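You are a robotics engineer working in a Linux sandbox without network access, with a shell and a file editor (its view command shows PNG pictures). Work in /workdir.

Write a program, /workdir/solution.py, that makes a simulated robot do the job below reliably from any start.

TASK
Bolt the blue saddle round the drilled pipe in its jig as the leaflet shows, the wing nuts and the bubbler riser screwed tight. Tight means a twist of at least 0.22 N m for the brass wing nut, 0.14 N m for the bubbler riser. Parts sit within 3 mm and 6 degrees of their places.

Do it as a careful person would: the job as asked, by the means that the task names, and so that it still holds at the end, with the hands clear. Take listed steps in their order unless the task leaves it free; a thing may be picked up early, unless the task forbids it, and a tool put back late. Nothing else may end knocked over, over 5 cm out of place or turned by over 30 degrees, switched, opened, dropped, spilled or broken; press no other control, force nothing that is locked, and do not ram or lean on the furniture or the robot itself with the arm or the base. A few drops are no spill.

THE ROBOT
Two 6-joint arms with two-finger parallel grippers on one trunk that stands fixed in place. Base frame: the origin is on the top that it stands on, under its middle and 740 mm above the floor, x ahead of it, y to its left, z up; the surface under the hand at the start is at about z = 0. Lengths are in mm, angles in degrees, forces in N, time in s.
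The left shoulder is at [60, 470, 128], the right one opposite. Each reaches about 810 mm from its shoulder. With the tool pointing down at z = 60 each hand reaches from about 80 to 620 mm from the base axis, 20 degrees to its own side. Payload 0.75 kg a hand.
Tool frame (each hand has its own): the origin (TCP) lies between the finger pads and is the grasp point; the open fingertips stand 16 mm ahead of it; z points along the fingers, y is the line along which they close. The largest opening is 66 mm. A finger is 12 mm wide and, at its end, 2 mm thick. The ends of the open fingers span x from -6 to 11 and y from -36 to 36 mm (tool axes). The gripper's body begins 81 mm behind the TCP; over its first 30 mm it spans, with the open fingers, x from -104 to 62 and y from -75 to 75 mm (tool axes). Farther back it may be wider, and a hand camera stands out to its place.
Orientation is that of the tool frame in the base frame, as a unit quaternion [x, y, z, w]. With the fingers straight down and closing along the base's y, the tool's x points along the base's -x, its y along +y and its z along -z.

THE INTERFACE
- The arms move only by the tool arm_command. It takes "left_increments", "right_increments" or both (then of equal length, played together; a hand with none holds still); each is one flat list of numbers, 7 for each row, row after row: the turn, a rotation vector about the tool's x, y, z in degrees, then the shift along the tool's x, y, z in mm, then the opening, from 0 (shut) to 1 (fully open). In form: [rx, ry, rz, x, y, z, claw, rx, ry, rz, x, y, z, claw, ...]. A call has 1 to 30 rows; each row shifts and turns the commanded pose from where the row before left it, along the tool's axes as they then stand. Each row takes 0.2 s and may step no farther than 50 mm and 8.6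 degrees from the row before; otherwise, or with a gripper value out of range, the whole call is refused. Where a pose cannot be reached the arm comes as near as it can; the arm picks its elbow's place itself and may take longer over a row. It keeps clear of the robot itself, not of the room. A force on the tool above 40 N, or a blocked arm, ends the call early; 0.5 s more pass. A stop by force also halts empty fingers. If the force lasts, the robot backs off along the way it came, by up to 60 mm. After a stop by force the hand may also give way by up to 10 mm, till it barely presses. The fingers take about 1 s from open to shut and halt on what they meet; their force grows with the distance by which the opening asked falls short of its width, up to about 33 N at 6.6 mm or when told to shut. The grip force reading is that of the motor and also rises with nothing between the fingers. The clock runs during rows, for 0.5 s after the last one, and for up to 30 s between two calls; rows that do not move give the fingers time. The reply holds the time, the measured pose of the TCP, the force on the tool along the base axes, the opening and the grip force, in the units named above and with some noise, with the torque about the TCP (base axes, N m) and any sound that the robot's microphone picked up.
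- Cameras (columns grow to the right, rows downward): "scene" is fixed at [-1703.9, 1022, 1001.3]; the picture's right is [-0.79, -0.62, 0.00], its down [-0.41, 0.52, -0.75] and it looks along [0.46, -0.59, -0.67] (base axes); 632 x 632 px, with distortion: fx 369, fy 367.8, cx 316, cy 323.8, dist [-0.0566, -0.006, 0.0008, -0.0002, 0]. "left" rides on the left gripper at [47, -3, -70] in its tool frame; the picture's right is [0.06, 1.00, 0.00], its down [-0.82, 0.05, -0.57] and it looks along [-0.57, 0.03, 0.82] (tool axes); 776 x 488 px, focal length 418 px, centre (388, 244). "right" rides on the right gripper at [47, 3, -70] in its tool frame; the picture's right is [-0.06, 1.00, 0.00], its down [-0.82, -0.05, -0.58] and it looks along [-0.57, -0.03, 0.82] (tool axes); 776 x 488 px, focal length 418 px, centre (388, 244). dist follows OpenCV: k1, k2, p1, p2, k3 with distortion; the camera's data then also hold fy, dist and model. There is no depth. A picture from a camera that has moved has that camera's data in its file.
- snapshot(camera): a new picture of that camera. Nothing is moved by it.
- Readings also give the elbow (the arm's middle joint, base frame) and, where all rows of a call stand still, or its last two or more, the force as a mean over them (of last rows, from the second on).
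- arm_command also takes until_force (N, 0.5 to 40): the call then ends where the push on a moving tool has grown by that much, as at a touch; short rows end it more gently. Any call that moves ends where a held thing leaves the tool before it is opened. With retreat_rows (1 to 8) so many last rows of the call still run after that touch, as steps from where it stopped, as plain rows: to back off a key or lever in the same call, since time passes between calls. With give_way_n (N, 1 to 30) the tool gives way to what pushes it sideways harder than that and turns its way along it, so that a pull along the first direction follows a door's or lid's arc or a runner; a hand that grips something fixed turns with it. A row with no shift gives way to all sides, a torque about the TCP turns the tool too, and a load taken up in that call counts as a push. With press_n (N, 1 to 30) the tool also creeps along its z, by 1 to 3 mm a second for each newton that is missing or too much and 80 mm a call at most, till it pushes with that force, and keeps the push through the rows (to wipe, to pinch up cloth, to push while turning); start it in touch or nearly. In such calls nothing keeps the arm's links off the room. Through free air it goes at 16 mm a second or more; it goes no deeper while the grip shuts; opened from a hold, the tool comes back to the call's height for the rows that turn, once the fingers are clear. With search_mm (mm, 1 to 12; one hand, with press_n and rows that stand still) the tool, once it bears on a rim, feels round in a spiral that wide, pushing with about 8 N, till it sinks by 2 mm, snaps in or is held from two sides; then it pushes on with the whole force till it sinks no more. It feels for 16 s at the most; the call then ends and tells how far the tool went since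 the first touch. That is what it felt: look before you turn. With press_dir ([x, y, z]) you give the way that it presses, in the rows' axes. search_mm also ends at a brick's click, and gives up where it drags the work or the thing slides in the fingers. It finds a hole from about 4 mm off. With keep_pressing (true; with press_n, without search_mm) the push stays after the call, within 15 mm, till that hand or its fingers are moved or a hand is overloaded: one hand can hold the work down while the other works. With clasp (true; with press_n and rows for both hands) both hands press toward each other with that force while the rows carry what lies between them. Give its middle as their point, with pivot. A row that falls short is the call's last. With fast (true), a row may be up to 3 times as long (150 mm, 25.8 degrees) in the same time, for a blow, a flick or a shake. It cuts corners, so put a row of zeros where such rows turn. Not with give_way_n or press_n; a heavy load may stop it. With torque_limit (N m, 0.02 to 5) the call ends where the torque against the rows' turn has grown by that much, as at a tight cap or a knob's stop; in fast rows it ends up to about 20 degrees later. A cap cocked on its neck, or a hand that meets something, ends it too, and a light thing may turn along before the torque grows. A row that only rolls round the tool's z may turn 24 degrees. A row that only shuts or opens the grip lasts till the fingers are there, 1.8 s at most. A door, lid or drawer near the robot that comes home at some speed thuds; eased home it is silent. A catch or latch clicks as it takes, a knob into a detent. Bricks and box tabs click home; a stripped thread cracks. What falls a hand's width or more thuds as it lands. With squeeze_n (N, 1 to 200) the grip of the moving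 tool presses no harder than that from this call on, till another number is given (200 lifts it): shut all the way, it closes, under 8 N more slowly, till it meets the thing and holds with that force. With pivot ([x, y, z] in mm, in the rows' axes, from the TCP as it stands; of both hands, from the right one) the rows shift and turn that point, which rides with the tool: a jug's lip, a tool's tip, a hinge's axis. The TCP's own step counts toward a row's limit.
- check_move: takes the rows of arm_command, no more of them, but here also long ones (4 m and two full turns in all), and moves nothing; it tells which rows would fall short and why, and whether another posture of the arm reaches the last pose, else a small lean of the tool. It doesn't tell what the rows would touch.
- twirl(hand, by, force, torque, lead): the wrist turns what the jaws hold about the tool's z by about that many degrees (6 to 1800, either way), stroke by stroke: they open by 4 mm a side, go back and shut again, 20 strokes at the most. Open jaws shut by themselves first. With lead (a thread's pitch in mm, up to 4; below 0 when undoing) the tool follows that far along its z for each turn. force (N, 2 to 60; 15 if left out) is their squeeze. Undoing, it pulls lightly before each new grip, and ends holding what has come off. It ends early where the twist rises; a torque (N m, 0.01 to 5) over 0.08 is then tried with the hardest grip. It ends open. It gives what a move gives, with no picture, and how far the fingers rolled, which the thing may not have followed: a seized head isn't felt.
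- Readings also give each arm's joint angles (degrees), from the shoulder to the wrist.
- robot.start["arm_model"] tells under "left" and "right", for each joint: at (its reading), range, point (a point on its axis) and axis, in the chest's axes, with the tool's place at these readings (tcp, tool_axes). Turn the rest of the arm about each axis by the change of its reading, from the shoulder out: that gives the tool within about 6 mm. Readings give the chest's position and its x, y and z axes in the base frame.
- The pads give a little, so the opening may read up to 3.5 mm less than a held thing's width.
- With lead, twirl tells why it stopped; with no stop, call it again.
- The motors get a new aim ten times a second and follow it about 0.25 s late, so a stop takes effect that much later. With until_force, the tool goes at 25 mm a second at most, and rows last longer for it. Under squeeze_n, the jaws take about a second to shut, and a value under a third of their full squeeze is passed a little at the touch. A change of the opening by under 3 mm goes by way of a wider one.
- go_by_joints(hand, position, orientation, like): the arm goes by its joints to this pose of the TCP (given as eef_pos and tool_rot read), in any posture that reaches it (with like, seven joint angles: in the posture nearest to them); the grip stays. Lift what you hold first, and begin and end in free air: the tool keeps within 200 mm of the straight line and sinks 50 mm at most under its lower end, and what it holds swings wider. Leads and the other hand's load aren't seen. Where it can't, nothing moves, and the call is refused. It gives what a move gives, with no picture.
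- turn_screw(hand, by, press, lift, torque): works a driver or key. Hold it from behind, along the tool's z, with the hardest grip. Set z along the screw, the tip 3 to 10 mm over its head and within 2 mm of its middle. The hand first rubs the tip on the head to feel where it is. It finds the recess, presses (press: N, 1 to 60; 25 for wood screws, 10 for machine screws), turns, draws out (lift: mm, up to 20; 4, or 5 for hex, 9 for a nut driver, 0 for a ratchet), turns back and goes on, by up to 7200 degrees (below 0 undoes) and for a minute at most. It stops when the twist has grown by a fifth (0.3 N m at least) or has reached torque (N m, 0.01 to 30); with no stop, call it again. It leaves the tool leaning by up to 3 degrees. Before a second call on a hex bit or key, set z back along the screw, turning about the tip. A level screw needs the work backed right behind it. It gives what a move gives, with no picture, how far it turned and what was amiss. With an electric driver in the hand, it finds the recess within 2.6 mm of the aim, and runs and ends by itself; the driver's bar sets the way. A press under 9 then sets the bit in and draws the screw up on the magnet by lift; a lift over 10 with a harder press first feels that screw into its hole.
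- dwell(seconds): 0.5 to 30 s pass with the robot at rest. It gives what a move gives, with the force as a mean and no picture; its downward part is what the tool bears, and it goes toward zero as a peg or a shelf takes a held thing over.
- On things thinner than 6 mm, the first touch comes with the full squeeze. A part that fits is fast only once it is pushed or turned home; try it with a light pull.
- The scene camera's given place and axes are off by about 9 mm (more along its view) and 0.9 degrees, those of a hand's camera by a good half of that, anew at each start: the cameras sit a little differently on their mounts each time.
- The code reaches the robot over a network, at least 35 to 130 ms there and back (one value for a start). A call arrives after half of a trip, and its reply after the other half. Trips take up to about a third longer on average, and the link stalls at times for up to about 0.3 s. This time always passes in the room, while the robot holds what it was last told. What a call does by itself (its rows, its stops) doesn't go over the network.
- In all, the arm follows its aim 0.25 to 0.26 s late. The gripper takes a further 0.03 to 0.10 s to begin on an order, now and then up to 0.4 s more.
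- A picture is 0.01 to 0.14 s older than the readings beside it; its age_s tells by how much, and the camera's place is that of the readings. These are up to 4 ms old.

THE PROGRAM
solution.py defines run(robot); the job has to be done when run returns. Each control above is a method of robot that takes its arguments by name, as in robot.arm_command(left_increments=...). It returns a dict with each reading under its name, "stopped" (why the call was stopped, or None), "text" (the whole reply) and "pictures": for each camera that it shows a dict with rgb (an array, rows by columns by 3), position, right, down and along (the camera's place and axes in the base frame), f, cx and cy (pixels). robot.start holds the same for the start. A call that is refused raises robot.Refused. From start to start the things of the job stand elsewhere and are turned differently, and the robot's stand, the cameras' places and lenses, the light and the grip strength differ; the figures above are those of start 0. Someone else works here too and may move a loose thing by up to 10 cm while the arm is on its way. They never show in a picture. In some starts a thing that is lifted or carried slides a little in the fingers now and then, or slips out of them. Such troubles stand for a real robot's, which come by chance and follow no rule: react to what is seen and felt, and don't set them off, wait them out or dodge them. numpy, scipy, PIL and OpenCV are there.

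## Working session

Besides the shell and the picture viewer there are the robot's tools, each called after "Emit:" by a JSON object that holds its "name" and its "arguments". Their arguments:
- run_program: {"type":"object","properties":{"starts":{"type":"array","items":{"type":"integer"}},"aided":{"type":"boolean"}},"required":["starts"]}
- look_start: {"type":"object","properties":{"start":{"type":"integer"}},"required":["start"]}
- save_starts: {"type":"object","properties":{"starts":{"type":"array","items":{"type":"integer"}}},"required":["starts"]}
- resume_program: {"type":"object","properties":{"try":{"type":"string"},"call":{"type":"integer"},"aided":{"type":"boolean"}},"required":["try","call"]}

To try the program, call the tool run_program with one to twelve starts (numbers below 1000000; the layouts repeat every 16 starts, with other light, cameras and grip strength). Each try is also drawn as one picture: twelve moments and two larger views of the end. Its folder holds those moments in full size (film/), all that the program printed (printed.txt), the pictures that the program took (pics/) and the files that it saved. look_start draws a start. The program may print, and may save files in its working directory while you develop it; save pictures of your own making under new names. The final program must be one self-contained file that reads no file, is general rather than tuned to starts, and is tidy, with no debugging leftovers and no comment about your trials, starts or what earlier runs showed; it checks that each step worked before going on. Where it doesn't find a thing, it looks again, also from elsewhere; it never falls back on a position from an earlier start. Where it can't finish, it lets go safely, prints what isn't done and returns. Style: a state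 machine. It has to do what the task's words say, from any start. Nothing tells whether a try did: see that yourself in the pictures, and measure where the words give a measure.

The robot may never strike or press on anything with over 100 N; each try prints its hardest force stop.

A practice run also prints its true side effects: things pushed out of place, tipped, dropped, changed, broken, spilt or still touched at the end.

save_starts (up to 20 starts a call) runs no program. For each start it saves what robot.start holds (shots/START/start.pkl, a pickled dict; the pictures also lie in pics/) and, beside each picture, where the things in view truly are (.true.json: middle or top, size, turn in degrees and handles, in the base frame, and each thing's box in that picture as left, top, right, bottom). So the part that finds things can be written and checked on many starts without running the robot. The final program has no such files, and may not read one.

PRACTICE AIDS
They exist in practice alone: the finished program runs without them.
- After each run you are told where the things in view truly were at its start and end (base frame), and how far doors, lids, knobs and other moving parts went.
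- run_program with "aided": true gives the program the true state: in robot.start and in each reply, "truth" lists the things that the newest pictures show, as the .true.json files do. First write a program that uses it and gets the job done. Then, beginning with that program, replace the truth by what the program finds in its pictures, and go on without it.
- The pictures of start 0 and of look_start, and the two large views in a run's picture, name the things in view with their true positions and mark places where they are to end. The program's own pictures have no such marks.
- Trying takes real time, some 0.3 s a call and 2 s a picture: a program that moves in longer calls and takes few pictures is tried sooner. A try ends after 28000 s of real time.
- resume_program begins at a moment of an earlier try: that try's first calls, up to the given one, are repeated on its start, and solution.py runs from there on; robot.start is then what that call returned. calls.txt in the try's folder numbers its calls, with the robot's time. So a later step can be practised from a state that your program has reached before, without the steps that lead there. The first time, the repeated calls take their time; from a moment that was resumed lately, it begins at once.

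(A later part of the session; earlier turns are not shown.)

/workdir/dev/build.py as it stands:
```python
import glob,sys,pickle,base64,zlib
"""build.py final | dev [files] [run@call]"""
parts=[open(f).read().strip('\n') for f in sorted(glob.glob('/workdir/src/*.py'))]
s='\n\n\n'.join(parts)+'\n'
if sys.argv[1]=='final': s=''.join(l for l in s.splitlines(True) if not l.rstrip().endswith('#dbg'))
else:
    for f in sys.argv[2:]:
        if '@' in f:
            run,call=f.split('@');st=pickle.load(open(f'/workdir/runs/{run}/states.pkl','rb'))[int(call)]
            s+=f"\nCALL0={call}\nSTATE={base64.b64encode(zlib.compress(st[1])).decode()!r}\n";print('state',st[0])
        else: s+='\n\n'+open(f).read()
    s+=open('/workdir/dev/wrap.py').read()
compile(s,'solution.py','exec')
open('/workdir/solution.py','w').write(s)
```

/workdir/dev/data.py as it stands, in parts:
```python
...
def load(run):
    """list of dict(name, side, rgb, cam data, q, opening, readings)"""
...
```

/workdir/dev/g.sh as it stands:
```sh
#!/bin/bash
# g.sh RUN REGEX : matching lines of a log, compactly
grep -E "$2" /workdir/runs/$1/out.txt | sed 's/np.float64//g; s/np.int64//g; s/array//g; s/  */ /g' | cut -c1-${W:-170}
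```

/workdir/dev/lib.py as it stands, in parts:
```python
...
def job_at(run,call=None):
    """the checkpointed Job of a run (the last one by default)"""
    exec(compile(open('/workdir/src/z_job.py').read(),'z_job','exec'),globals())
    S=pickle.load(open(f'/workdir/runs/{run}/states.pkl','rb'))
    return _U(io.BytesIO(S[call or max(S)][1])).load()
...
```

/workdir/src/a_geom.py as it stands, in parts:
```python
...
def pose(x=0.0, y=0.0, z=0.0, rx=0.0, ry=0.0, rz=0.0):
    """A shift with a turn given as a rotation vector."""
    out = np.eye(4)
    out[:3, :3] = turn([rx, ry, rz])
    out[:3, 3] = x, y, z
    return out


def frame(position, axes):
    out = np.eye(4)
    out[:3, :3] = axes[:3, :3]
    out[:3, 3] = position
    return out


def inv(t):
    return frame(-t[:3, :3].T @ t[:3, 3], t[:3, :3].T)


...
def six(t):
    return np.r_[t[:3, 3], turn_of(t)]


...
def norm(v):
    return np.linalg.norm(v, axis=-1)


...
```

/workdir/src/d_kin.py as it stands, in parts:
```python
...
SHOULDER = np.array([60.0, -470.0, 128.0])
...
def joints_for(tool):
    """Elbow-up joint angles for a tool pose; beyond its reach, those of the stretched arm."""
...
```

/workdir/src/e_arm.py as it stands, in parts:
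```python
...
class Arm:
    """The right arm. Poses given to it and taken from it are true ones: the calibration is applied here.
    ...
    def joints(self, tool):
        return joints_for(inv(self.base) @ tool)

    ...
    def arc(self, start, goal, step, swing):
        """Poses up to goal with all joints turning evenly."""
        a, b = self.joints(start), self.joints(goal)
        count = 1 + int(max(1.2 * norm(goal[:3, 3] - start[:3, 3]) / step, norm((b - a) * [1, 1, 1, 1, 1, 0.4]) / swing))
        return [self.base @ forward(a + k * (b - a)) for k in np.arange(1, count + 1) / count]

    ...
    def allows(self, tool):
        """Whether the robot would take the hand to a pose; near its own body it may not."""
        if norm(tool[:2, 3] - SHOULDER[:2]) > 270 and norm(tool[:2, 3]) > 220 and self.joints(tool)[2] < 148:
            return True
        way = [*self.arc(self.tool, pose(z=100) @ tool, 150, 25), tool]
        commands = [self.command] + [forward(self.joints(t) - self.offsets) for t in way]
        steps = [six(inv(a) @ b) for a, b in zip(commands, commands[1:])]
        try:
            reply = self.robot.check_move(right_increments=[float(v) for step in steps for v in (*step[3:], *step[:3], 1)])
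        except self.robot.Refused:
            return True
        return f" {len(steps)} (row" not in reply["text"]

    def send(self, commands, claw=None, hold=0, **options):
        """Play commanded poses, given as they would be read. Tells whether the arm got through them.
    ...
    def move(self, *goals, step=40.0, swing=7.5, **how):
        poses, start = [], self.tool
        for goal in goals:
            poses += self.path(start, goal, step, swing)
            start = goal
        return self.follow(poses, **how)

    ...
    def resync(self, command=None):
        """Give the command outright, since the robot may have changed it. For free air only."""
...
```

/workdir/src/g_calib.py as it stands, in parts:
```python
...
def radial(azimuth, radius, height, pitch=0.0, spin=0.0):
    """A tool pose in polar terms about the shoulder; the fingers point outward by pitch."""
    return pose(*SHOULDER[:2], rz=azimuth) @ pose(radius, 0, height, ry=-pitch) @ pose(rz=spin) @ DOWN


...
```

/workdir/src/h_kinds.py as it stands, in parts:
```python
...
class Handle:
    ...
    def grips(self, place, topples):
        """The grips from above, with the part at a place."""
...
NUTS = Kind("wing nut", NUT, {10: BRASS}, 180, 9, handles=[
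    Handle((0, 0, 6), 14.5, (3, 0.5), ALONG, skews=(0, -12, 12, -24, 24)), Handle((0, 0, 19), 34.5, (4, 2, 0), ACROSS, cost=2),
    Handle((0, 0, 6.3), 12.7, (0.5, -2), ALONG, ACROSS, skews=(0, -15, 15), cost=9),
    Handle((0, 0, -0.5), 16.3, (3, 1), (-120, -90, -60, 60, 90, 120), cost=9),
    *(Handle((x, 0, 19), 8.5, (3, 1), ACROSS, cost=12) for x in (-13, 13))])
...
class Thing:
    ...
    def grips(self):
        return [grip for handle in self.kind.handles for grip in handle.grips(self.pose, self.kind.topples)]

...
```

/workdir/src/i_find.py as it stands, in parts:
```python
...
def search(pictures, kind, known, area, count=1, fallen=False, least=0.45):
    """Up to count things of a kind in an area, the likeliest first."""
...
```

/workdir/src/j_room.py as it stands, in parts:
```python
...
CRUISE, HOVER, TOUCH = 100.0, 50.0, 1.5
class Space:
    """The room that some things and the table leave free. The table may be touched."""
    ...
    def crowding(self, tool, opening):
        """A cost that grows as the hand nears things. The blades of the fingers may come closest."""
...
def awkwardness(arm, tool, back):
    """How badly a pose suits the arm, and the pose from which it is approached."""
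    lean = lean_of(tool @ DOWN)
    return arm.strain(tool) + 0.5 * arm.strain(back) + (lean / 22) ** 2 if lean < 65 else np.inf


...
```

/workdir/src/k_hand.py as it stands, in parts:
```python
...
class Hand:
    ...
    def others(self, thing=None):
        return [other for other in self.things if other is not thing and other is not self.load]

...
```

```bash
cd /workdir && W=220 dev/g.sh 026_start20 '.' | awk '/choose wing nut/{n++} n>=2' | grep -v '^ *at \|seated bolt\|seated saddle' | cut -c1-220 | head -24; cat > dev/t103.py <<'E'
from lib import *
import lib
run='031_start52';J=job_at(run,460);H=J.hand;A=H.arm
V,L=load('/workdir/runs/'+run)
for i in range(461,500):
    n,k,r=L[i]
    if n=='check_move': print(i,r['text'][:330].replace('\n',' | '))
t=[t for t in H.things if t.kind is NUTS and t.seat is None][0];sp=Space(H.others(t))
rows=[]
for g in t.grips():
    tool=t.pose@g.tool
    a=awkwardness(A,tool,tool@pose(z=-HOVER));c=sp.crowding(tool,g.opening)
    if np.isfinite(a+c): rows.append((round(g.cost+a+c,1),g.angles,g.point,g.depth,A.joints(tool).round(),A.joints(tool@pose(z=-HOVER)).round()))
for r in sorted(rows,key=lambda r:r[0])[:14]: print(r)
E
cd dev && python3 t103.py 2>&1 | cut -c1-330 | sed 's/np.float64//g'
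```

```text
>> choose wing nut 484.8
== choose wing nut @ call 358 shot 85
>> fetch wing nut 484.8
 grip wing nut 4.1 (([0., 0., 6.]), ([ 2.5, 0. , 13. ]), ((180), (24), (0), (0)))
 pick 16 True 0.86 0.89 [ 0.22 -0.41 0.03 -0.02 0.14 0.06]
 ! 362 None ["right hand out of reach, approached as far as the arm can: row 2 (row 2: the arm would meet the robot's body; short by 6.0 mm and 0.0 degrees)", "right joints allow a turn about the tool's z of: [10.0, -100
TROUBLE the arm was stopped
>> recover wing nut 493.5
>> choose wing nut 496.8
== choose wing nut @ call 365 shot 86
>> fetch wing nut 496.8
 grip wing nut 4.1 (([0., 0., 6.]), ([ 2.5, 0. , 13. ]), ((180), (24), (0), (0)))
 pick 16 True 0.85 0.88 [ 0.08 -0.12 -0.05 0.05 0.01 -0.08]
 ! 369 None ["right hand out of reach, approached as far as the arm can: row 2 (row 2: the arm would meet the robot's body; short by 6.0 mm and 0.0 degrees)", "right joints allow a turn about the tool's z of: [10.0, -100
TROUBLE the arm was stopped
>> recover wing nut 500.8
>> choose wing nut 504.1
== choose wing nut @ call 372 shot 87
>> fetch wing nut 504.1
 grip wing nut 4.1 (([0., 0., 6.]), ([ 2.5, 0. , 13. ]), ((180), (24), (0), (0)))
 pick 16 True 0.87 0.9 [-0.37 -0.13 -0.26 -0.01 -0.19 -0.05]
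 ! 376 None ["right hand out of reach, approached as far as the arm can: row 2 (row 2: the arm would meet the robot's body; short by 7.0 mm and 0.0 degrees)", "right joints allow a turn about the tool's z of: [10.0, -100
TROUBLE the arm was stopped
>> recover wing nut 508.1
461 right hand would fall short: row 6 (row 6: the arm would meet the robot's body; short by 89.0 mm and 1.0 degrees; no clear posture reaches the last pose from here)
462 right hand would fall short: row 6 (row 6: the arm would meet the robot's body; short by 86.0 mm and 1.0 degrees; no clear posture reaches the last pose from here)
463 right hand would fall short: row 5 (row 5: the arm would meet the robot's body; short by 79.0 mm and 0.0 degrees; no clear posture reaches the last pose from here)
464 right hand would fall short: row 7 (row 7: the arm would meet the robot's body; short by 80.0 mm and 1.0 degrees; no clear posture reaches the last pose from here)
465 right hand would fall short: row 7 (row 7: the arm would meet the robot's body; short by 82.0 mm and 0.0 degrees; no clear posture reaches the last pose from here; it does with the tool turned by [-18.0, 20.0, 12.0] degrees about the base axes)
466 right hand would fall short: row 5 (row 5: the arm would meet the robot's body; short by 79.0 mm and 1.0 degrees; no clear posture reaches the last pose from here)
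467 right hand would fall short: row 6 (row 6: the arm would meet the robot's body; short by 90.0 mm and 1.0 degrees; no clear posture reaches the last pose from here; it does with the tool turned by [-1.0, 27.0, 13.0] degrees about the base axes)
468 right hand would fall short: row 6 (row 6: the arm would meet the robot's body; short by 89.0 mm and 1.0 degrees; no clear posture reaches the last pose from here)
469 right hand would fall short: row 6 (row 6: the arm would meet the robot's body; short by 86.0 mm and 1.0 degrees; no clear posture reaches the last pose from here)
470 right hand would fall short: row 6 (row 6: the arm would meet the robot's body; short by 90.0 mm and 1.0 degrees; no clear posture reaches the last pose from here; it does with the tool turned by [1.0, 13.0, 7.0] degrees about the base axes)
471 right hand would fall short: row 6 (row 6: the arm would meet the robot's body; short by 86.0 mm and 1.0 degrees; no clear posture reaches the last pose from here; it does with the tool turned by [1.0, 13.0, 7.0] degrees about the base axes)
472 right hand would fall short: row 5 (row 5: the arm would meet the robot's body; short by 79.0 mm and 0.0 degrees; no clear posture reaches the last pose from here)
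473 right hand would fall short: row 7 (row 7: the arm would meet the robot's body; short by 80.0 mm and 1.0 degrees; no clear posture reaches the last pose from here)
474 right hand would fall short: row 7 (row 7: the arm would meet the robot's body; short by 82.0 mm and 0.0 degrees; no clear posture reaches the last pose from here; it does with the tool turned by [-18.0, 20.0, 12.0] degrees about the base axes)
475 right hand would fall short: row 5 (row 5: the arm would meet the robot's body; short by 79.0 mm and 1.0 degrees; no clear posture reaches the last pose from here)
476 right hand would fall short: row 6 (row 6: the arm would meet the robot's body; short by 91.0 mm and 1.0 degrees; no clear posture reaches the last pose from here; it does with the tool turned by [-10.0, 7.0, 8.0] degrees about the base axes)
477 right hand would fall short: row 5 (row 5: the arm would meet the robot's body; short by 71.0 mm and 0.0 degrees; no clear posture reaches the last pose from here)
478 right hand would fall short: row 8 (row 8: the arm would meet the robot's body; short by 86.0 mm and 1.0 degrees; no clear posture reaches the last pose from here; it does with the tool turned by [-18.0, 16.0, 17.0] degrees about the base axes)
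479 right hand would fall short: row 6 (row 6: the arm would meet the robot's body; short by 90.0 mm and 1.0 degrees; no clear posture reaches the last pose from here; it does with the tool turned by [-1.0, 27.0, 13.0] degrees about the base axes)
480 right hand would fall short: row 8 (row 8: the arm would meet the robot's body; short by 89.0 mm and 1.0 degrees; no clear posture reaches the last pose from here; it does with the tool turned by [-18.0, 16.0, 17.0] degrees about the base axes)
481 right hand would fall short: row 4 (row 4: the arm would meet the robot's body; short by 74.0 mm and 0.0 degrees; no clear posture reaches the last pose from here)
482 right hand would fall short: row 5 (row 5: the arm would meet the robot's body; short by 66.0 mm and 0.0 degrees; no clear posture reaches the last pose from here)
483 right hand would fall short: row 4 (row 4: the arm would meet the robot's body; short by 68.0 mm and 0.0 degrees; no clear posture reaches the last pose from here)
484 right hand would fall short: row 5 (row 5: the arm would meet the robot's body; short by 81.0 mm and 0.0 degrees; no clear posture reaches the last pose from here; it does with the tool turned by [-8.0, 9.0, 9.0] degrees about the base axes)
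485 right hand would fall short: row 4 (row 4: the arm would meet the robot's body; short by 67.0 mm and 0.0 degrees; no clear posture reaches the last pose from here)
486 right hand would fall short: row 5 (row 5: the arm would meet the robot's body; short by 66.0 mm and 0.0 degrees; no clear posture reaches the last pose from here)
487 right hand would fall short: row 4 (row 4: the arm would meet the robot's body; short by 76.0 mm and 0.0 degrees; no clear posture reaches the last pose from here)
488 right hand would fall short: row 4 (row 4: the arm would meet the robot's body; short by 70.0 mm and 0.0 degrees; no clear posture reaches the last pose from here; it does with the tool turned by [17.0, 18.0, -17.0] degrees about the base axes)
489 right hand would fall short: row 5 (row 5: the arm would meet the robot's body; short by 71.0 mm and 0.0 degrees; no clear posture reaches the last pose from here)
490 right hand would fall short: row 5 (row 5: the arm would meet the robot's body; short by 69.0 mm and 1.0 degrees; no clear posture reaches the last pose from here)
491 right hand would fall short: row 7 (row 7: the arm would meet the robot's body; short by 67.0 mm and 0.0 degrees; no clear posture reaches the last pose from here)
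492 right hand would fall short: row 5 (row 5: the arm would meet the robot's body; short by 73.0 mm and 1.0 degrees; no clear posture reaches the last pose from here; it does with the tool turned by [-22.0, 18.0, 9.0] degrees about the base axes)
493 right hand would fall short: row 5 (row 5: the arm would meet the robot's body; short by 69.0 mm and 0.0 degrees; no clear posture reaches the last pose from here)
494 every row is in reach
495 every row is in reach
((2.1), (np.int64(180), np.int64(24), np.int64(0), np.int64(0)), array([0., 0., 6.]), 3, array([-19.,  -9., 150.,  11.,  61.,  16.]), array([-22., -14., 143.,   9.,  74.,  17.]))
((3.2), (np.int64(180), np.int64(24), np.int64(0), np.int64(0)), array([0., 0., 6.]), 0.5, array([-19.,  -9., 150.,  11.,  62.,  16.]), array([-22., -14., 142.,   9.,  74.,  17.]))
((3.2), (np.int64(180), np.int64(36), np.int64(0), np.int64(0)), array([0., 0., 6.]), 3, array([-23.,   2., 144.,  13.,  68.,  11.]), array([-25.,  -1., 136.,  11.,  80.,  12.]))
((4.2), (np.int64(180), np.int64(36), np.int64(0), np.int64(0)), array([0., 0., 6.]), 0.5, array([-23.,   2., 144.,  13.,  69.,  11.]), array([-25.,  -1., 136.,  11.,  80.,  12.]))
((6.1), (np.int64(180), np.int64(24), np.int64(0), np.int64(-12)), array([0., 0., 6.]), 0.5, array([-10.,  -5., 146.,   5.,  65.,  33.]), array([-11.,  -9., 139.,   4.,  77.,  33.]))
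((7.2), (np.int64(0), np.int64(-36), np.int64(0), np.int64(0)), array([0., 0., 6.]), 0.5, array([ -23.,    1.,  145.,   13.,   70., -168.]), array([ -25.,   -3.,  137.,   11.,   81., -167.]))
((7.7), (np.int64(0), np.int64(-36), np.int64(0), np.int64(0)), array([0., 0., 6.]), 3, array([ -23.,    1.,  145.,   13.,   69., -168.]), array([ -25.,   -2.,  137.,   11.,   80., -167.]))
((8.0), (np.int64(0), np.int64(-12), np.int64(0), np.int64(12)), array([0., 0., 6.]), 0.5, array([  -1.,  -14.,  152.,   -0.,   59., -136.]), array([  -1.,  -20.,  145.,   -0.,   72., -136.]))
((8.2), (np.int64(0), np.int64(-24), np.int64(0), np.int64(12)), array([0., 0., 6.]), 0.5, array([  -9.,   -6.,  147.,    5.,   65., -147.]), array([ -10.,  -10.,  139.,    4.,   77., -146.]))
((8.4), (np.int64(180), np.int64(36), np.int64(0), np.int64(12)), array([0., 0., 6.]), 0.5, array([-32.,   1., 146.,  18.,  68.,  -5.]), array([-35.,  -2., 138.,  15.,  79.,  -3.]))
((9.2), (np.int64(180), np.int64(12), np.int64(0), np.int64(-12)), array([0., 0., 6.]), 0.5, array([ -2., -14., 151.,  -1.,  59.,  43.]), array([ -2., -19., 144.,  -1.,  72.,  43.]))
((9.9), (np.int64(-90), np.int64(36), np.int64(0), np.int64(0)), array([ 0.,  0., 19.]), 0, array([ 22.,  -2., 145., -15.,  71., -15.]), array([ 25.,  -5., 137., -13.,  82., -16.]))
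((10.0), (np.int64(180), np.int64(36), np.int64(0), np.int64(-12)), array([0., 0., 6.]), 0.5, array([-15.,   4., 141.,   8.,  72.,  26.]), array([-17.,   2., 133.,   7.,  82.,  27.]))
((10.6), (np.int64(180), np.int64(12), np.int64(0), np.int64(-12)), array([0., 0., 6.]), 3, array([ -2., -13., 152.,  -1.,  58.,  43.]), array([ -2., -19., 144.,  -1.,  71.,  43.]))
```

```bash
cd /workdir && cat > dev/t104.py <<'E'
from lib import *
import re,glob
out=[]
for run in sorted(glob.glob('/workdir/runs/0[23]*')):
    try: L=pickle.load(open(run+'/log.pkl','rb'))
    except Exception: continue
    last=None
    for i,(n,k,r) in enumerate(L):
        if n=='go_by_joints': last=frame(k['position'],Rotation.from_quat(k['orientation']).as_matrix())
        if n in('arm_command','check_move') and 'right_increments' in k and last is not None:
            t=last.copy()
            for row in np.reshape(k['right_increments'],(-1,7)): p=t;t=t@pose(*row[3:6],*row[:3])
            if n=='arm_command':
                last=t if not(r.get('stopped') or 'out of reach' in r['text']) else frame(r['right_eef_pos'],Rotation.from_quat(r['right_tool_rot']).as_matrix())
            else:
                N=len(k['right_increments'])//7
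                m=re.search(rf"row {N}: the arm would meet the robot's body; short by ([\d.]+)",r['text'])
                ok='every row' in r['text']
                if m or ok: out.append((run[-11:],i,t,float(m[1]) if m else 0))
pickle.dump(out,open('/workdir/dev/keepout.pkl','wb'))
for run,i,t,s in out:
    if norm(t[:2,3]-SHOULDER[:2])<175 and (s or run=='031_start52') and i<600:
        b=pose(z=s)@t
        print(run,i,s,(t[:3,3]-SHOULDER*[1,1,0]).round(),round(norm(t[:2,3]-SHOULDER[:2])),'z',round(b[2,3]),t[:3,2].round(2),t[:3,1].round(2),joints_for(b).round())
E
cd dev && python3 t104.py | head -90
```

```text
028_start34 573 22.0 [118. 117.  45.] 166 z 67 [ 0.03 -0.04 -1.  ] [-0.92 -0.39 -0.01] [ 48. -28. 149.  -3.  60. -63.]
031_start52 461 89.0 [137.  -4.  16.] 137 z 105 [-0.26  0.31 -0.91] [0.69 0.72 0.04] [-19. -24. 141.  12.  83.  21.]
031_start52 462 86.0 [138.  -5.  18.] 138 z 104 [-0.26  0.31 -0.91] [0.69 0.72 0.04] [-19. -23. 141.  12.  83.  20.]
031_start52 463 79.0 [139.  -1.  17.] 139 z 96 [-0.4   0.18 -0.9 ] [ 0.68  0.71 -0.16] [ -9. -18. 139.   6.  84.  34.]
031_start52 464 80.0 [132.   5.  20.] 132 z 100 [-0.27  0.03 -0.96] [-0.68 -0.72  0.17] [  -1.  -27.  143.    2.   80. -137.]
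031_start52 465 82.0 [136.   2.  19.] 136 z 101 [-0.4   0.18 -0.9 ] [-0.68 -0.71  0.16] [  -9.  -19.  139.    7.   85. -145.]
031_start52 466 79.0 [136.   1.  19.] 136 z 98 [-0.27  0.03 -0.96] [ 0.68  0.72 -0.17] [ -2. -26. 143.   1.  79.  42.]
031_start52 467 90.0 [137.  -9.  18.] 138 z 108 [-0.13  0.44 -0.89] [0.67 0.7  0.25] [-30. -26. 143.  18.  83.   5.]
031_start52 468 89.0 [137.  -4.  16.] 137 z 105 [-0.26  0.31 -0.91] [0.69 0.72 0.04] [-19. -24. 141.  12.  83.  21.]
031_start52 469 86.0 [138.  -5.  18.] 138 z 104 [-0.26  0.31 -0.91] [0.69 0.72 0.04] [-19. -23. 141.  12.  83.  20.]
031_start52 470 90.0 [139.  -5.  14.] 139 z 104 [-0.39  0.43 -0.81] [0.69 0.72 0.04] [-23. -14. 138.  14.  89.  16.]
031_start52 471 86.0 [140.  -6.  16.] 141 z 102 [-0.39  0.43 -0.81] [0.69 0.72 0.04] [-23. -13. 138.  14.  89.  16.]
031_start52 472 79.0 [139.  -1.  17.] 139 z 96 [-0.4   0.18 -0.9 ] [ 0.68  0.71 -0.16] [ -9. -18. 139.   6.  84.  34.]
031_start52 473 80.0 [132.   5.  20.] 132 z 100 [-0.27  0.03 -0.96] [-0.68 -0.72  0.17] [  -1.  -27.  143.    2.   80. -137.]
031_start52 474 82.0 [136.   2.  19.] 136 z 101 [-0.4   0.18 -0.9 ] [-0.68 -0.71  0.16] [  -9.  -19.  139.    7.   85. -145.]
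031_start52 475 79.0 [136.   1.  19.] 136 z 98 [-0.27  0.03 -0.96] [ 0.68  0.72 -0.17] [ -2. -26. 143.   1.  79.  42.]
031_start52 476 91.0 [140.  -9.  16.] 140 z 107 [-0.27  0.54 -0.79] [0.67 0.7  0.25] [-31. -15. 139.  19.  89.   2.]
031_start52 477 71.0 [132.  11.  27.] 133 z 98 [-0.41 -0.39 -0.83] [-0.72  0.69  0.03] [ 23. -14. 139. -12.  88. -21.]
031_start52 478 86.0 [137.  -4.  19.] 137 z 105 [-0.39  0.43 -0.81] [-0.69 -0.72 -0.04] [ -23.  -14.  138.   14.   89. -164.]
031_start52 479 90.0 [137.  -9.  18.] 138 z 108 [-0.13  0.44 -0.89] [0.67 0.7  0.25] [-30. -26. 143.  18.  83.   5.]
031_start52 480 89.0 [136.  -3.  17.] 136 z 106 [-0.39  0.43 -0.81] [-0.69 -0.72 -0.04] [ -22.  -15.  138.   14.   90. -164.]
031_start52 481 74.0 [129.   8.  30.] 130 z 104 [-0.41 -0.39 -0.83] [ 0.72 -0.69 -0.03] [ 22. -16. 139. -12.  89. 159.]
031_start52 482 66.0 [141.   1.  29.] 141 z 95 [-0.27 -0.25 -0.93] [-0.73  0.68  0.03] [ 15. -22. 142. -10.  80. -29.]
031_start52 483 68.0 [138.  -3.  31.] 138 z 99 [-0.27 -0.25 -0.93] [ 0.73 -0.68 -0.03] [ 14. -24. 142. -11.  81. 150.]
031_start52 484 81.0 [141.  -3.  15.] 141 z 96 [-0.51  0.31 -0.8 ] [ 0.68  0.71 -0.16] [-15.  -9. 136.  10.  90.  29.]
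031_start52 485 67.0 [138.  -5.  32.] 138 z 99 [-0.13 -0.11 -0.99] [ 0.73 -0.68 -0.02] [  6. -33. 146.  -6.  75. 141.]
031_start52 486 66.0 [142.   2.  26.] 142 z 92 [-0.4  -0.39 -0.83] [-0.72  0.69  0.03] [ 20. -13. 138. -13.  86. -23.]
031_start52 487 76.0 [130.  10.  28.] 131 z 104 [-0.52 -0.5  -0.69] [ 0.72 -0.69 -0.04] [ 25.  -6. 136. -14.  95. 163.]
031_start52 488 70.0 [139.  -1.  29.] 139 z 99 [-0.4  -0.39 -0.83] [ 0.73 -0.69 -0.03] [ 19. -14. 138. -13.  87. 157.]
031_start52 489 71.0 [122.  20.  26.] 124 z 97 [-0.41 -0.39 -0.83] [-0.72  0.69  0.03] [ 26. -15. 140. -10.  88. -18.]
031_start52 490 69.0 [143. -12.  28.] 144 z 97 [-0.21  0.22 -0.95] [ 0.96 -0.15 -0.25] [-17. -25. 143.   9.  78.  80.]
031_start52 491 67.0 [144.  -7.  28.] 144 z 95 [-0.21  0.22 -0.95] [-0.96  0.15  0.25] [-15. -25. 143.   9.  78. -99.]
031_start52 492 73.0 [143.  -9.  28.] 143 z 101 [-0.21  0.22 -0.95] [0.65 0.76 0.04] [-16. -26. 142.   9.  79.  21.]
031_start52 493 69.0 [122.  18.  29.] 123 z 98 [-0.28 -0.25 -0.93] [-0.73  0.69  0.03] [ 21. -25. 144.  -8.  83. -23.]
031_start52 494 0 [146.  -8.  28.] 146 z 28 [-0.21  0.22 -0.95] [-0.31  0.91  0.28] [-16. -14. 150.  10.  60. -42.]
031_start52 495 0 [158. -18.  75.] 159 z 75 [-0.21  0.23 -0.95] [-0.32  0.9   0.29] [-18. -19. 142.   9.  72. -42.]
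031_start52 508 0 [ 90.   0. 206.] 90 z 206 [ 0.02  0.04 -1.  ] [0.02 1.   0.04] [ -6. -54. 134.   3.  99.  -4.]
031_start52 512 0 [119. -38. 205.] 125 z 205 [ 0.03  0.04 -1.  ] [-0.93  0.37 -0.02] [-22. -47. 131.   3.  94. -90.]
031_start52 516 0 [113.  39. 206.] 119 z 206 [ 0.01  0.05 -1.  ] [0.95 0.32 0.02] [ 15. -48. 132.   2.  95.  87.]
031_start52 520 0 [120.  -2. 120.] 120 z 120 [ 0.02  0.04 -1.  ] [0.05 1.   0.04] [ -5. -47. 148.   3.  78.  -3.]
031_start52 524 0 [148. -13. 118.] 149 z 118 [-0.15  0.05 -0.99] [-0.91  0.39  0.16] [ -7. -31. 141.   2.  79. -75.]
031_start52 528 0 [144.   8. 119.] 144 z 119 [-0.15  0.05 -0.99] [ 0.95  0.3  -0.13] [ -1. -32. 141.   3.  80.  71.]
031_start52 532 82.0 [135.   3.  15.] 135 z 97 [-0.35 -0.16 -0.92] [-0.49  0.87  0.03] [ 10. -22. 141.  -6.  82. -18.]
031_start52 533 79.0 [136.   4.  17.] 136 z 96 [-0.35 -0.16 -0.92] [-0.49  0.87  0.03] [ 10. -21. 141.  -6.  82. -18.]
031_start52 534 72.0 [139.   1.  17.] 139 z 89 [-0.43  0.01 -0.9 ] [-0.48  0.85  0.23] [ -0. -16. 139.   0.  83. -32.]
031_start52 535 72.0 [138.  -1.  19.] 138 z 91 [-0.26  0.11 -0.96] [-0.48  0.85  0.23] [ -7. -25. 143.   5.  78. -39.]
031_start52 536 88.0 [132.   6.  16.] 132 z 104 [-0.26 -0.32 -0.91] [-0.48  0.86 -0.17] [ 21. -24. 142. -12.  84.  -2.]
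031_start52 537 80.0 [134.   2.  17.] 134 z 97 [-0.17 -0.06 -0.98] [-0.49  0.87  0.03] [  5. -32. 146.  -3.  76. -24.]
031_start52 538 70.0 [135.  -1.  19.] 135 z 89 [-0.43  0.01 -0.9 ] [ 0.48 -0.85 -0.23] [ -1. -17. 140.   0.  83. 147.]
031_start52 539 61.0 [134.  -4.  20.] 134 z 81 [-0.26  0.11 -0.96] [ 0.48 -0.85 -0.23] [ -8. -25. 145.   4.  75. 140.]
031_start52 540 79.0 [134.   2.  19.] 134 z 98 [-0.17 -0.06 -0.98] [-0.49  0.87  0.03] [  5. -32. 145.  -3.  76. -24.]
031_start52 541 82.0 [135.   3.  15.] 135 z 97 [-0.35 -0.16 -0.92] [-0.49  0.87  0.03] [ 10. -22. 141.  -6.  82. -18.]
031_start52 542 79.0 [136.   4.  17.] 136 z 96 [-0.35 -0.16 -0.92] [-0.49  0.87  0.03] [ 10. -21. 141.  -6.  82. -18.]
031_start52 543 82.0 [135.   4.  12.] 135 z 94 [-0.51 -0.25 -0.82] [-0.48  0.88  0.04] [ 13. -11. 137.  -7.  88. -14.]
031_start52 544 72.0 [139.   1.  17.] 139 z 89 [-0.43  0.01 -0.9 ] [-0.48  0.85  0.23] [ -0. -16. 139.   0.  83. -32.]
031_start52 545 72.0 [138.  -1.  19.] 138 z 91 [-0.26  0.11 -0.96] [-0.48  0.85  0.23] [ -7. -25. 143.   5.  78. -39.]
031_start52 546 79.0 [137.   5.  14.] 137 z 93 [-0.51 -0.25 -0.82] [-0.48  0.88  0.04] [ 13. -11. 137.  -7.  88. -14.]
031_start52 547 88.0 [132.   6.  16.] 132 z 104 [-0.26 -0.32 -0.91] [-0.48  0.86 -0.17] [ 21. -24. 142. -12.  84.  -2.]
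031_start52 548 70.0 [135.  -1.  19.] 135 z 89 [-0.43  0.01 -0.9 ] [ 0.48 -0.85 -0.23] [ -1. -17. 140.   0.  83. 147.]
031_start52 549 80.0 [134.   2.  17.] 134 z 97 [-0.17 -0.06 -0.98] [-0.49  0.87  0.03] [  5. -32. 146.  -3.  76. -24.]
031_start52 550 88.0 [134.   7.  14.] 134 z 102 [-0.44 -0.39 -0.81] [-0.47  0.87 -0.17] [ 21. -13. 138. -12.  90.  -1.]
031_start52 551 61.0 [134.  -4.  20.] 134 z 81 [-0.26  0.11 -0.96] [ 0.48 -0.85 -0.23] [ -8. -25. 145.   4.  75. 140.]
031_start52 552 79.0 [134.   2.  19.] 134 z 98 [-0.17 -0.06 -0.98] [-0.49  0.87  0.03] [  5. -32. 145.  -3.  76. -24.]
031_start52 553 79.0 [133.   3.  17.] 133 z 96 [-0.51 -0.25 -0.82] [ 0.48 -0.88 -0.04] [ 13. -12. 137.  -7.  89. 165.]
031_start52 554 82.0 [132.   3.  15.] 132 z 97 [-0.51 -0.25 -0.82] [ 0.48 -0.88 -0.04] [ 12. -12. 137.  -7.  89. 165.]
031_start52 555 75.0 [140. -14.  30.] 141 z 105 [-0.25  0.53 -0.81] [0.88 0.48 0.04] [-32. -16. 140.  18.  88.  22.]
031_start52 556 72.0 [136.  -7.  34.] 136 z 106 [-0.16  0.38 -0.91] [-0.88 -0.48 -0.04] [ -26.  -26.  143.   16.   83. -150.]
031_start52 557 75.0 [138. -10.  33.] 138 z 108 [-0.25  0.53 -0.81] [-0.88 -0.48 -0.04] [ -32.  -17.  140.   19.   89. -157.]
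031_start52 558 74.0 [138. -11.  32.] 139 z 106 [-0.16  0.38 -0.91] [0.88 0.48 0.04] [-27. -26. 143.  15.  83.  29.]
031_start52 559 57.0 [147.  -0.  34.] 147 z 91 [-0.17  0.38 -0.91] [-0.88 -0.48 -0.04] [ -23.  -23.  144.   17.   78. -149.]
031_start52 560 57.0 [151.  -7.  29.] 151 z 86 [-0.25  0.53 -0.81] [0.88 0.48 0.04] [-29. -12. 140.  20.  83.  23.]
031_start52 561 60.0 [149.  -4.  31.] 149 z 91 [-0.17  0.38 -0.91] [0.88 0.48 0.04] [-24. -22. 143.  17.  78.  31.]
031_start52 562 60.0 [144.   3.  34.] 144 z 94 [-0.07  0.21 -0.97] [-0.87 -0.49 -0.04] [ -14.  -32.  147.   11.   73. -137.]
031_start52 563 53.0 [149.  -3.  32.] 149 z 85 [-0.25  0.53 -0.81] [-0.88 -0.48 -0.04] [ -29.  -13.  141.   20.   82. -157.]
031_start52 564 77.0 [140. -13.  30.] 140 z 107 [-0.33  0.67 -0.67] [-0.88 -0.47 -0.04] [ -36.   -7.  137.   21.   94. -162.]
031_start52 565 77.0 [141. -16.  26.] 142 z 103 [-0.33  0.67 -0.67] [0.88 0.47 0.04] [-36.  -6. 137.  21.  93.  18.]
031_start52 566 64.0 [144.   9.  27.] 145 z 91 [-0.29 -0.03 -0.96] [-0.94  0.18  0.28] [  4. -23. 142.  -0.  78. -76.]
031_start52 567 71.0 [139.   3.  14.] 139 z 85 [-0.59 -0.1  -0.8 ] [-0.47  0.85  0.24] [  5.  -7. 136.  -3.  88. -27.]
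031_start52 568 66.0 [144.   4.  28.] 144 z 94 [-0.28 -0.03 -0.96] [ 0.95 -0.18 -0.28] [  3. -23. 142.  -1.  78. 103.]
031_start52 569 77.0 [128. -20.  29.] 130 z 106 [-0.25  0.53 -0.81] [0.88 0.48 0.04] [-35. -17. 141.  17.  89.  20.]
031_start52 570 76.0 [126. -16.  32.] 127 z 108 [-0.25  0.53 -0.81] [-0.88 -0.48 -0.04] [ -35.  -18.  141.   17.   89. -159.]
031_start52 571 67.0 [139.  13.  24.] 139 z 91 [-0.29 -0.45 -0.85] [-0.93 -0.09  0.36] [ 27. -16. 141. -15.  84. -67.]
031_start52 572 61.0 [145.   5.  31.] 146 z 92 [-0.28 -0.03 -0.96] [ 0.94  0.17 -0.29] [  3. -23. 141.  -1.  78.  83.]
031_start52 573 59.0 [145.   9.  31.] 146 z 90 [-0.29 -0.03 -0.96] [-0.95  0.18  0.28] [  4. -22. 142.  -0.  77. -76.]
031_start52 574 61.0 [144.  10.  31.] 145 z 92 [-0.29 -0.03 -0.96] [-0.94 -0.17  0.29] [  4. -23. 141.  -0.  78. -96.]
031_start52 575 58.0 [145.   7.  25.] 146 z 83 [-0.48 -0.24 -0.84] [ 0.73  0.43 -0.53] [ 13. -10. 137.  -7.  84.  75.]
031_start52 576 0 [141.  10.  24.] 142 z 24 [-0.29 -0.45 -0.85] [ 0.26  0.82 -0.52] [ 27.  -4. 146. -17.  67.  57.]
031_start52 577 0 [155.  35.  65.] 159 z 65 [-0.29 -0.44 -0.85] [ 0.25  0.82 -0.51] [ 30.  -7. 139. -14.  78.  56.]
031_start52 590 0 [ 93.  -2. 206.] 93 z 206 [ 0.02  0.04 -1.  ] [0.04 1.   0.04] [ -6. -54. 134.   3.  99.  -4.]
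031_start52 594 0 [120. -40. 205.] 127 z 205 [ 0.03  0.04 -1.  ] [-0.92  0.38 -0.02] [-23. -46. 131.   3.  94. -90.]
```

```bash
cd /workdir && cat > dev/x20.py <<'E'
def body(robot):
    arm=Arm(robot)
    arm.resync()
    arm.move(radial(0,260,250,0,0),claw=66)
    for now in (66,26):
        arm.send([],now,hold=1)
        for claw in (1,.4):
            for az in (0,45,-45,80):
                res=[]
                for spin in (0,45,90):
                    # come in level from outside at z=20, and see where it stops
                    far=radial(az,250,20,0,spin);near=radial(az,80,20,0,spin)
                    cs=[arm.command,*arm.arc(arm.tool,pose(z=100)@far,150,25),far,near]
                    steps=[six(inv(a)@b) for a,b in zip(cs,cs[1:])]
                    t=robot.check_move(right_increments=[float(v) for s in steps for v in (*s[3:],*s[:3],claw)])['text']
                    m=re.search(rf"row {len(steps)}: ([^;]*); short by ([\d.]+)",t)
                    res.append((80+float(m[2]),m[1][-12:]) if m else t[:60])
                print(now,claw,az,radial(az,250,20,0,0)[:3,1].round(1),res)
E
grep -n "def radial" -A6 src/*.py; python3 dev/build.py dev dev/x20.py
```

```text
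src/g_calib.py:10:def radial(azimuth, radius, height, pitch=0.0, spin=0.0):
src/g_calib.py-11-    """A tool pose in polar terms about the shoulder; the fingers point outward by pitch."""
src/g_calib.py-12-    return pose(*SHOULDER[:2], rz=azimuth) @ pose(radius, 0, height, ry=-pitch) @ pose(rz=spin) @ DOWN
src/g_calib.py-13-
src/g_calib.py-14-
src/g_calib.py-15-class Calibration:
src/g_calib.py-16-    """What the readings miss, from pictures of the jig.
```

Emit:
{"name": "run_program", "arguments": {"starts": [52], "aided": true}}

```text
start 52: the program ran to its end; ended at 9 s after 52 calls; force stops 0; side effects: none; picture: runs/032_start52/film.png
truly, at the start (base frame, mm): lower saddle half middle [152.0, -136.0, 10.0], turned -28.0 degrees; drilled pipe middle [420.0, -174.0, 25.0], turned -91.0 degrees; saddle outlet middle [509.0, -514.0, 22.0], turned -5.0 degrees; saddle bolt middle [357.0, -440.0, 15.0], turned -18.0 degrees; bubbler riser middle [359.0, -493.0, 44.0], turned -151.0 degrees; valve leaflet middle [629.0, 460.0, 133.0], turned -90.0 degrees; torn diaphragm middle [440.0, 330.0, 16.0], turned -90.0 degrees; green valve bonnet middle [350.0, 650.0, 29.0], turned -90.0 degrees; test gauge middle [245.0, -600.0, 44.0], turned -90.0 degrees; tray middle [380.0, 225.0, 12.0], turned -90.0 degrees; new diaphragm middle [270.0, 245.0, 16.0], turned -90.0 degrees; pipe rest middle [419.0, -174.0, 11.0], turned -91.0 degrees; pump parts board middle [160.0, -600.0, 10.0], turned -90.0 degrees; saddle leaflet middle [607.0, -117.0, 133.0], turned -87.0 degrees; washer board middle [352.0, 119.0, 8.0], turned -87.0 degrees
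truly, at the end (base frame, mm): lower saddle half middle [152.0, -136.0, 10.0], turned -28.0 degrees; drilled pipe middle [420.0, -174.0, 25.0], turned -91.0 degrees; saddle outlet middle [509.0, -514.0, 22.0], turned -5.0 degrees; saddle bolt middle [357.0, -440.0, 15.0], turned -18.0 degrees; bubbler riser middle [359.0, -493.0, 44.0], turned -151.0 degrees; test gauge middle [245.0, -600.0, 44.0], turned -90.0 degrees; valve leaflet middle [629.0, 460.0, 133.0], turned -90.0 degrees; torn diaphragm middle [440.0, 330.0, 16.0], turned -90.0 degrees; green valve bonnet middle [350.0, 650.0, 29.0], turned -90.0 degrees; pump parts board middle [160.0, -600.0, 10.0], turned -90.0 degrees; tray middle [380.0, 225.0, 12.0], turned -90.0 degrees; new diaphragm middle [270.0, 245.0, 16.0], turned -90.0 degrees; pipe rest middle [419.0, -174.0, 11.0], turned -91.0 degrees; pump leaflet middle [459.0, -835.0, 133.0], turned -90.0 degrees; washer board middle [352.0, 119.0, 8.0], turned -87.0 degrees; pump block middle [211.0, -835.0, 60.0], turned -90.0 degrees
26 0.4 -45 [0.7 0.7 0. ] [(143.0, "robot's body"), (164.0, "robot's body"), (157.0, "robot's body")]
26 0.4 80 [-1.   0.2  0. ] [(133.0, "robot's body"), (152.0, "robot's body"), (147.0, "robot's body")]
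 cpu 0
```

```bash
cd /workdir && cat runs/032_start52/out.txt | cut -c1-200
```

```text
66 1 0 [0. 1. 0.] [(137.0, "robot's body"), (170.0, "robot's body"), (172.0, "robot's body")]
66 1 45 [-0.7  0.7  0. ] [(136.0, "robot's body"), (171.0, "robot's body"), (177.0, "robot's body")]
66 1 -45 [0.7 0.7 0. ] [(138.0, "robot's body"), (178.0, "robot's body"), (178.0, "robot's body")]
66 1 80 [-1.   0.2  0. ] [(132.0, "robot's body"), (169.0, "robot's body"), (166.0, "robot's body")]
66 0.4 0 [0. 1. 0.] [(137.0, "robot's body"), (170.0, "robot's body"), (172.0, "robot's body")]
66 0.4 45 [-0.7  0.7  0. ] [(136.0, "robot's body"), (171.0, "robot's body"), (177.0, "robot's body")]
66 0.4 -45 [0.7 0.7 0. ] [(138.0, "robot's body"), (178.0, "robot's body"), (178.0, "robot's body")]
66 0.4 80 [-1.   0.2  0. ] [(132.0, "robot's body"), (169.0, "robot's body"), (166.0, "robot's body")]
26 1 0 [0. 1. 0.] [(139.0, "robot's body"), (154.0, "robot's body"), (154.0, "robot's body")]
26 1 45 [-0.7  0.7  0. ] [(143.0, "robot's body"), (161.0, "robot's body"), (157.0, "robot's body")]
26 1 -45 [0.7 0.7 0. ] [(143.0, "robot's body"), (164.0, "robot's body"), (157.0, "robot's body")]
26 1 80 [-1.   0.2  0. ] [(133.0, "robot's body"), (152.0, "robot's body"), (147.0, "robot's body")]
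26 0.4 0 [0. 1. 0.] [(139.0, "robot's body"), (154.0, "robot's body"), (154.0, "robot's body")]
26 0.4 45 [-0.7  0.7  0. ] [(143.0, "robot's body"), (161.0, "robot's body"), (157.0, "robot's body")]
26 0.4 -45 [0.7 0.7 0. ] [(143.0, "robot's body"), (164.0, "robot's body"), (157.0, "robot's body")]
26 0.4 80 [-1.   0.2  0. ] [(133.0, "robot's body"), (152.0, "robot's body"), (147.0, "robot's body")]
```

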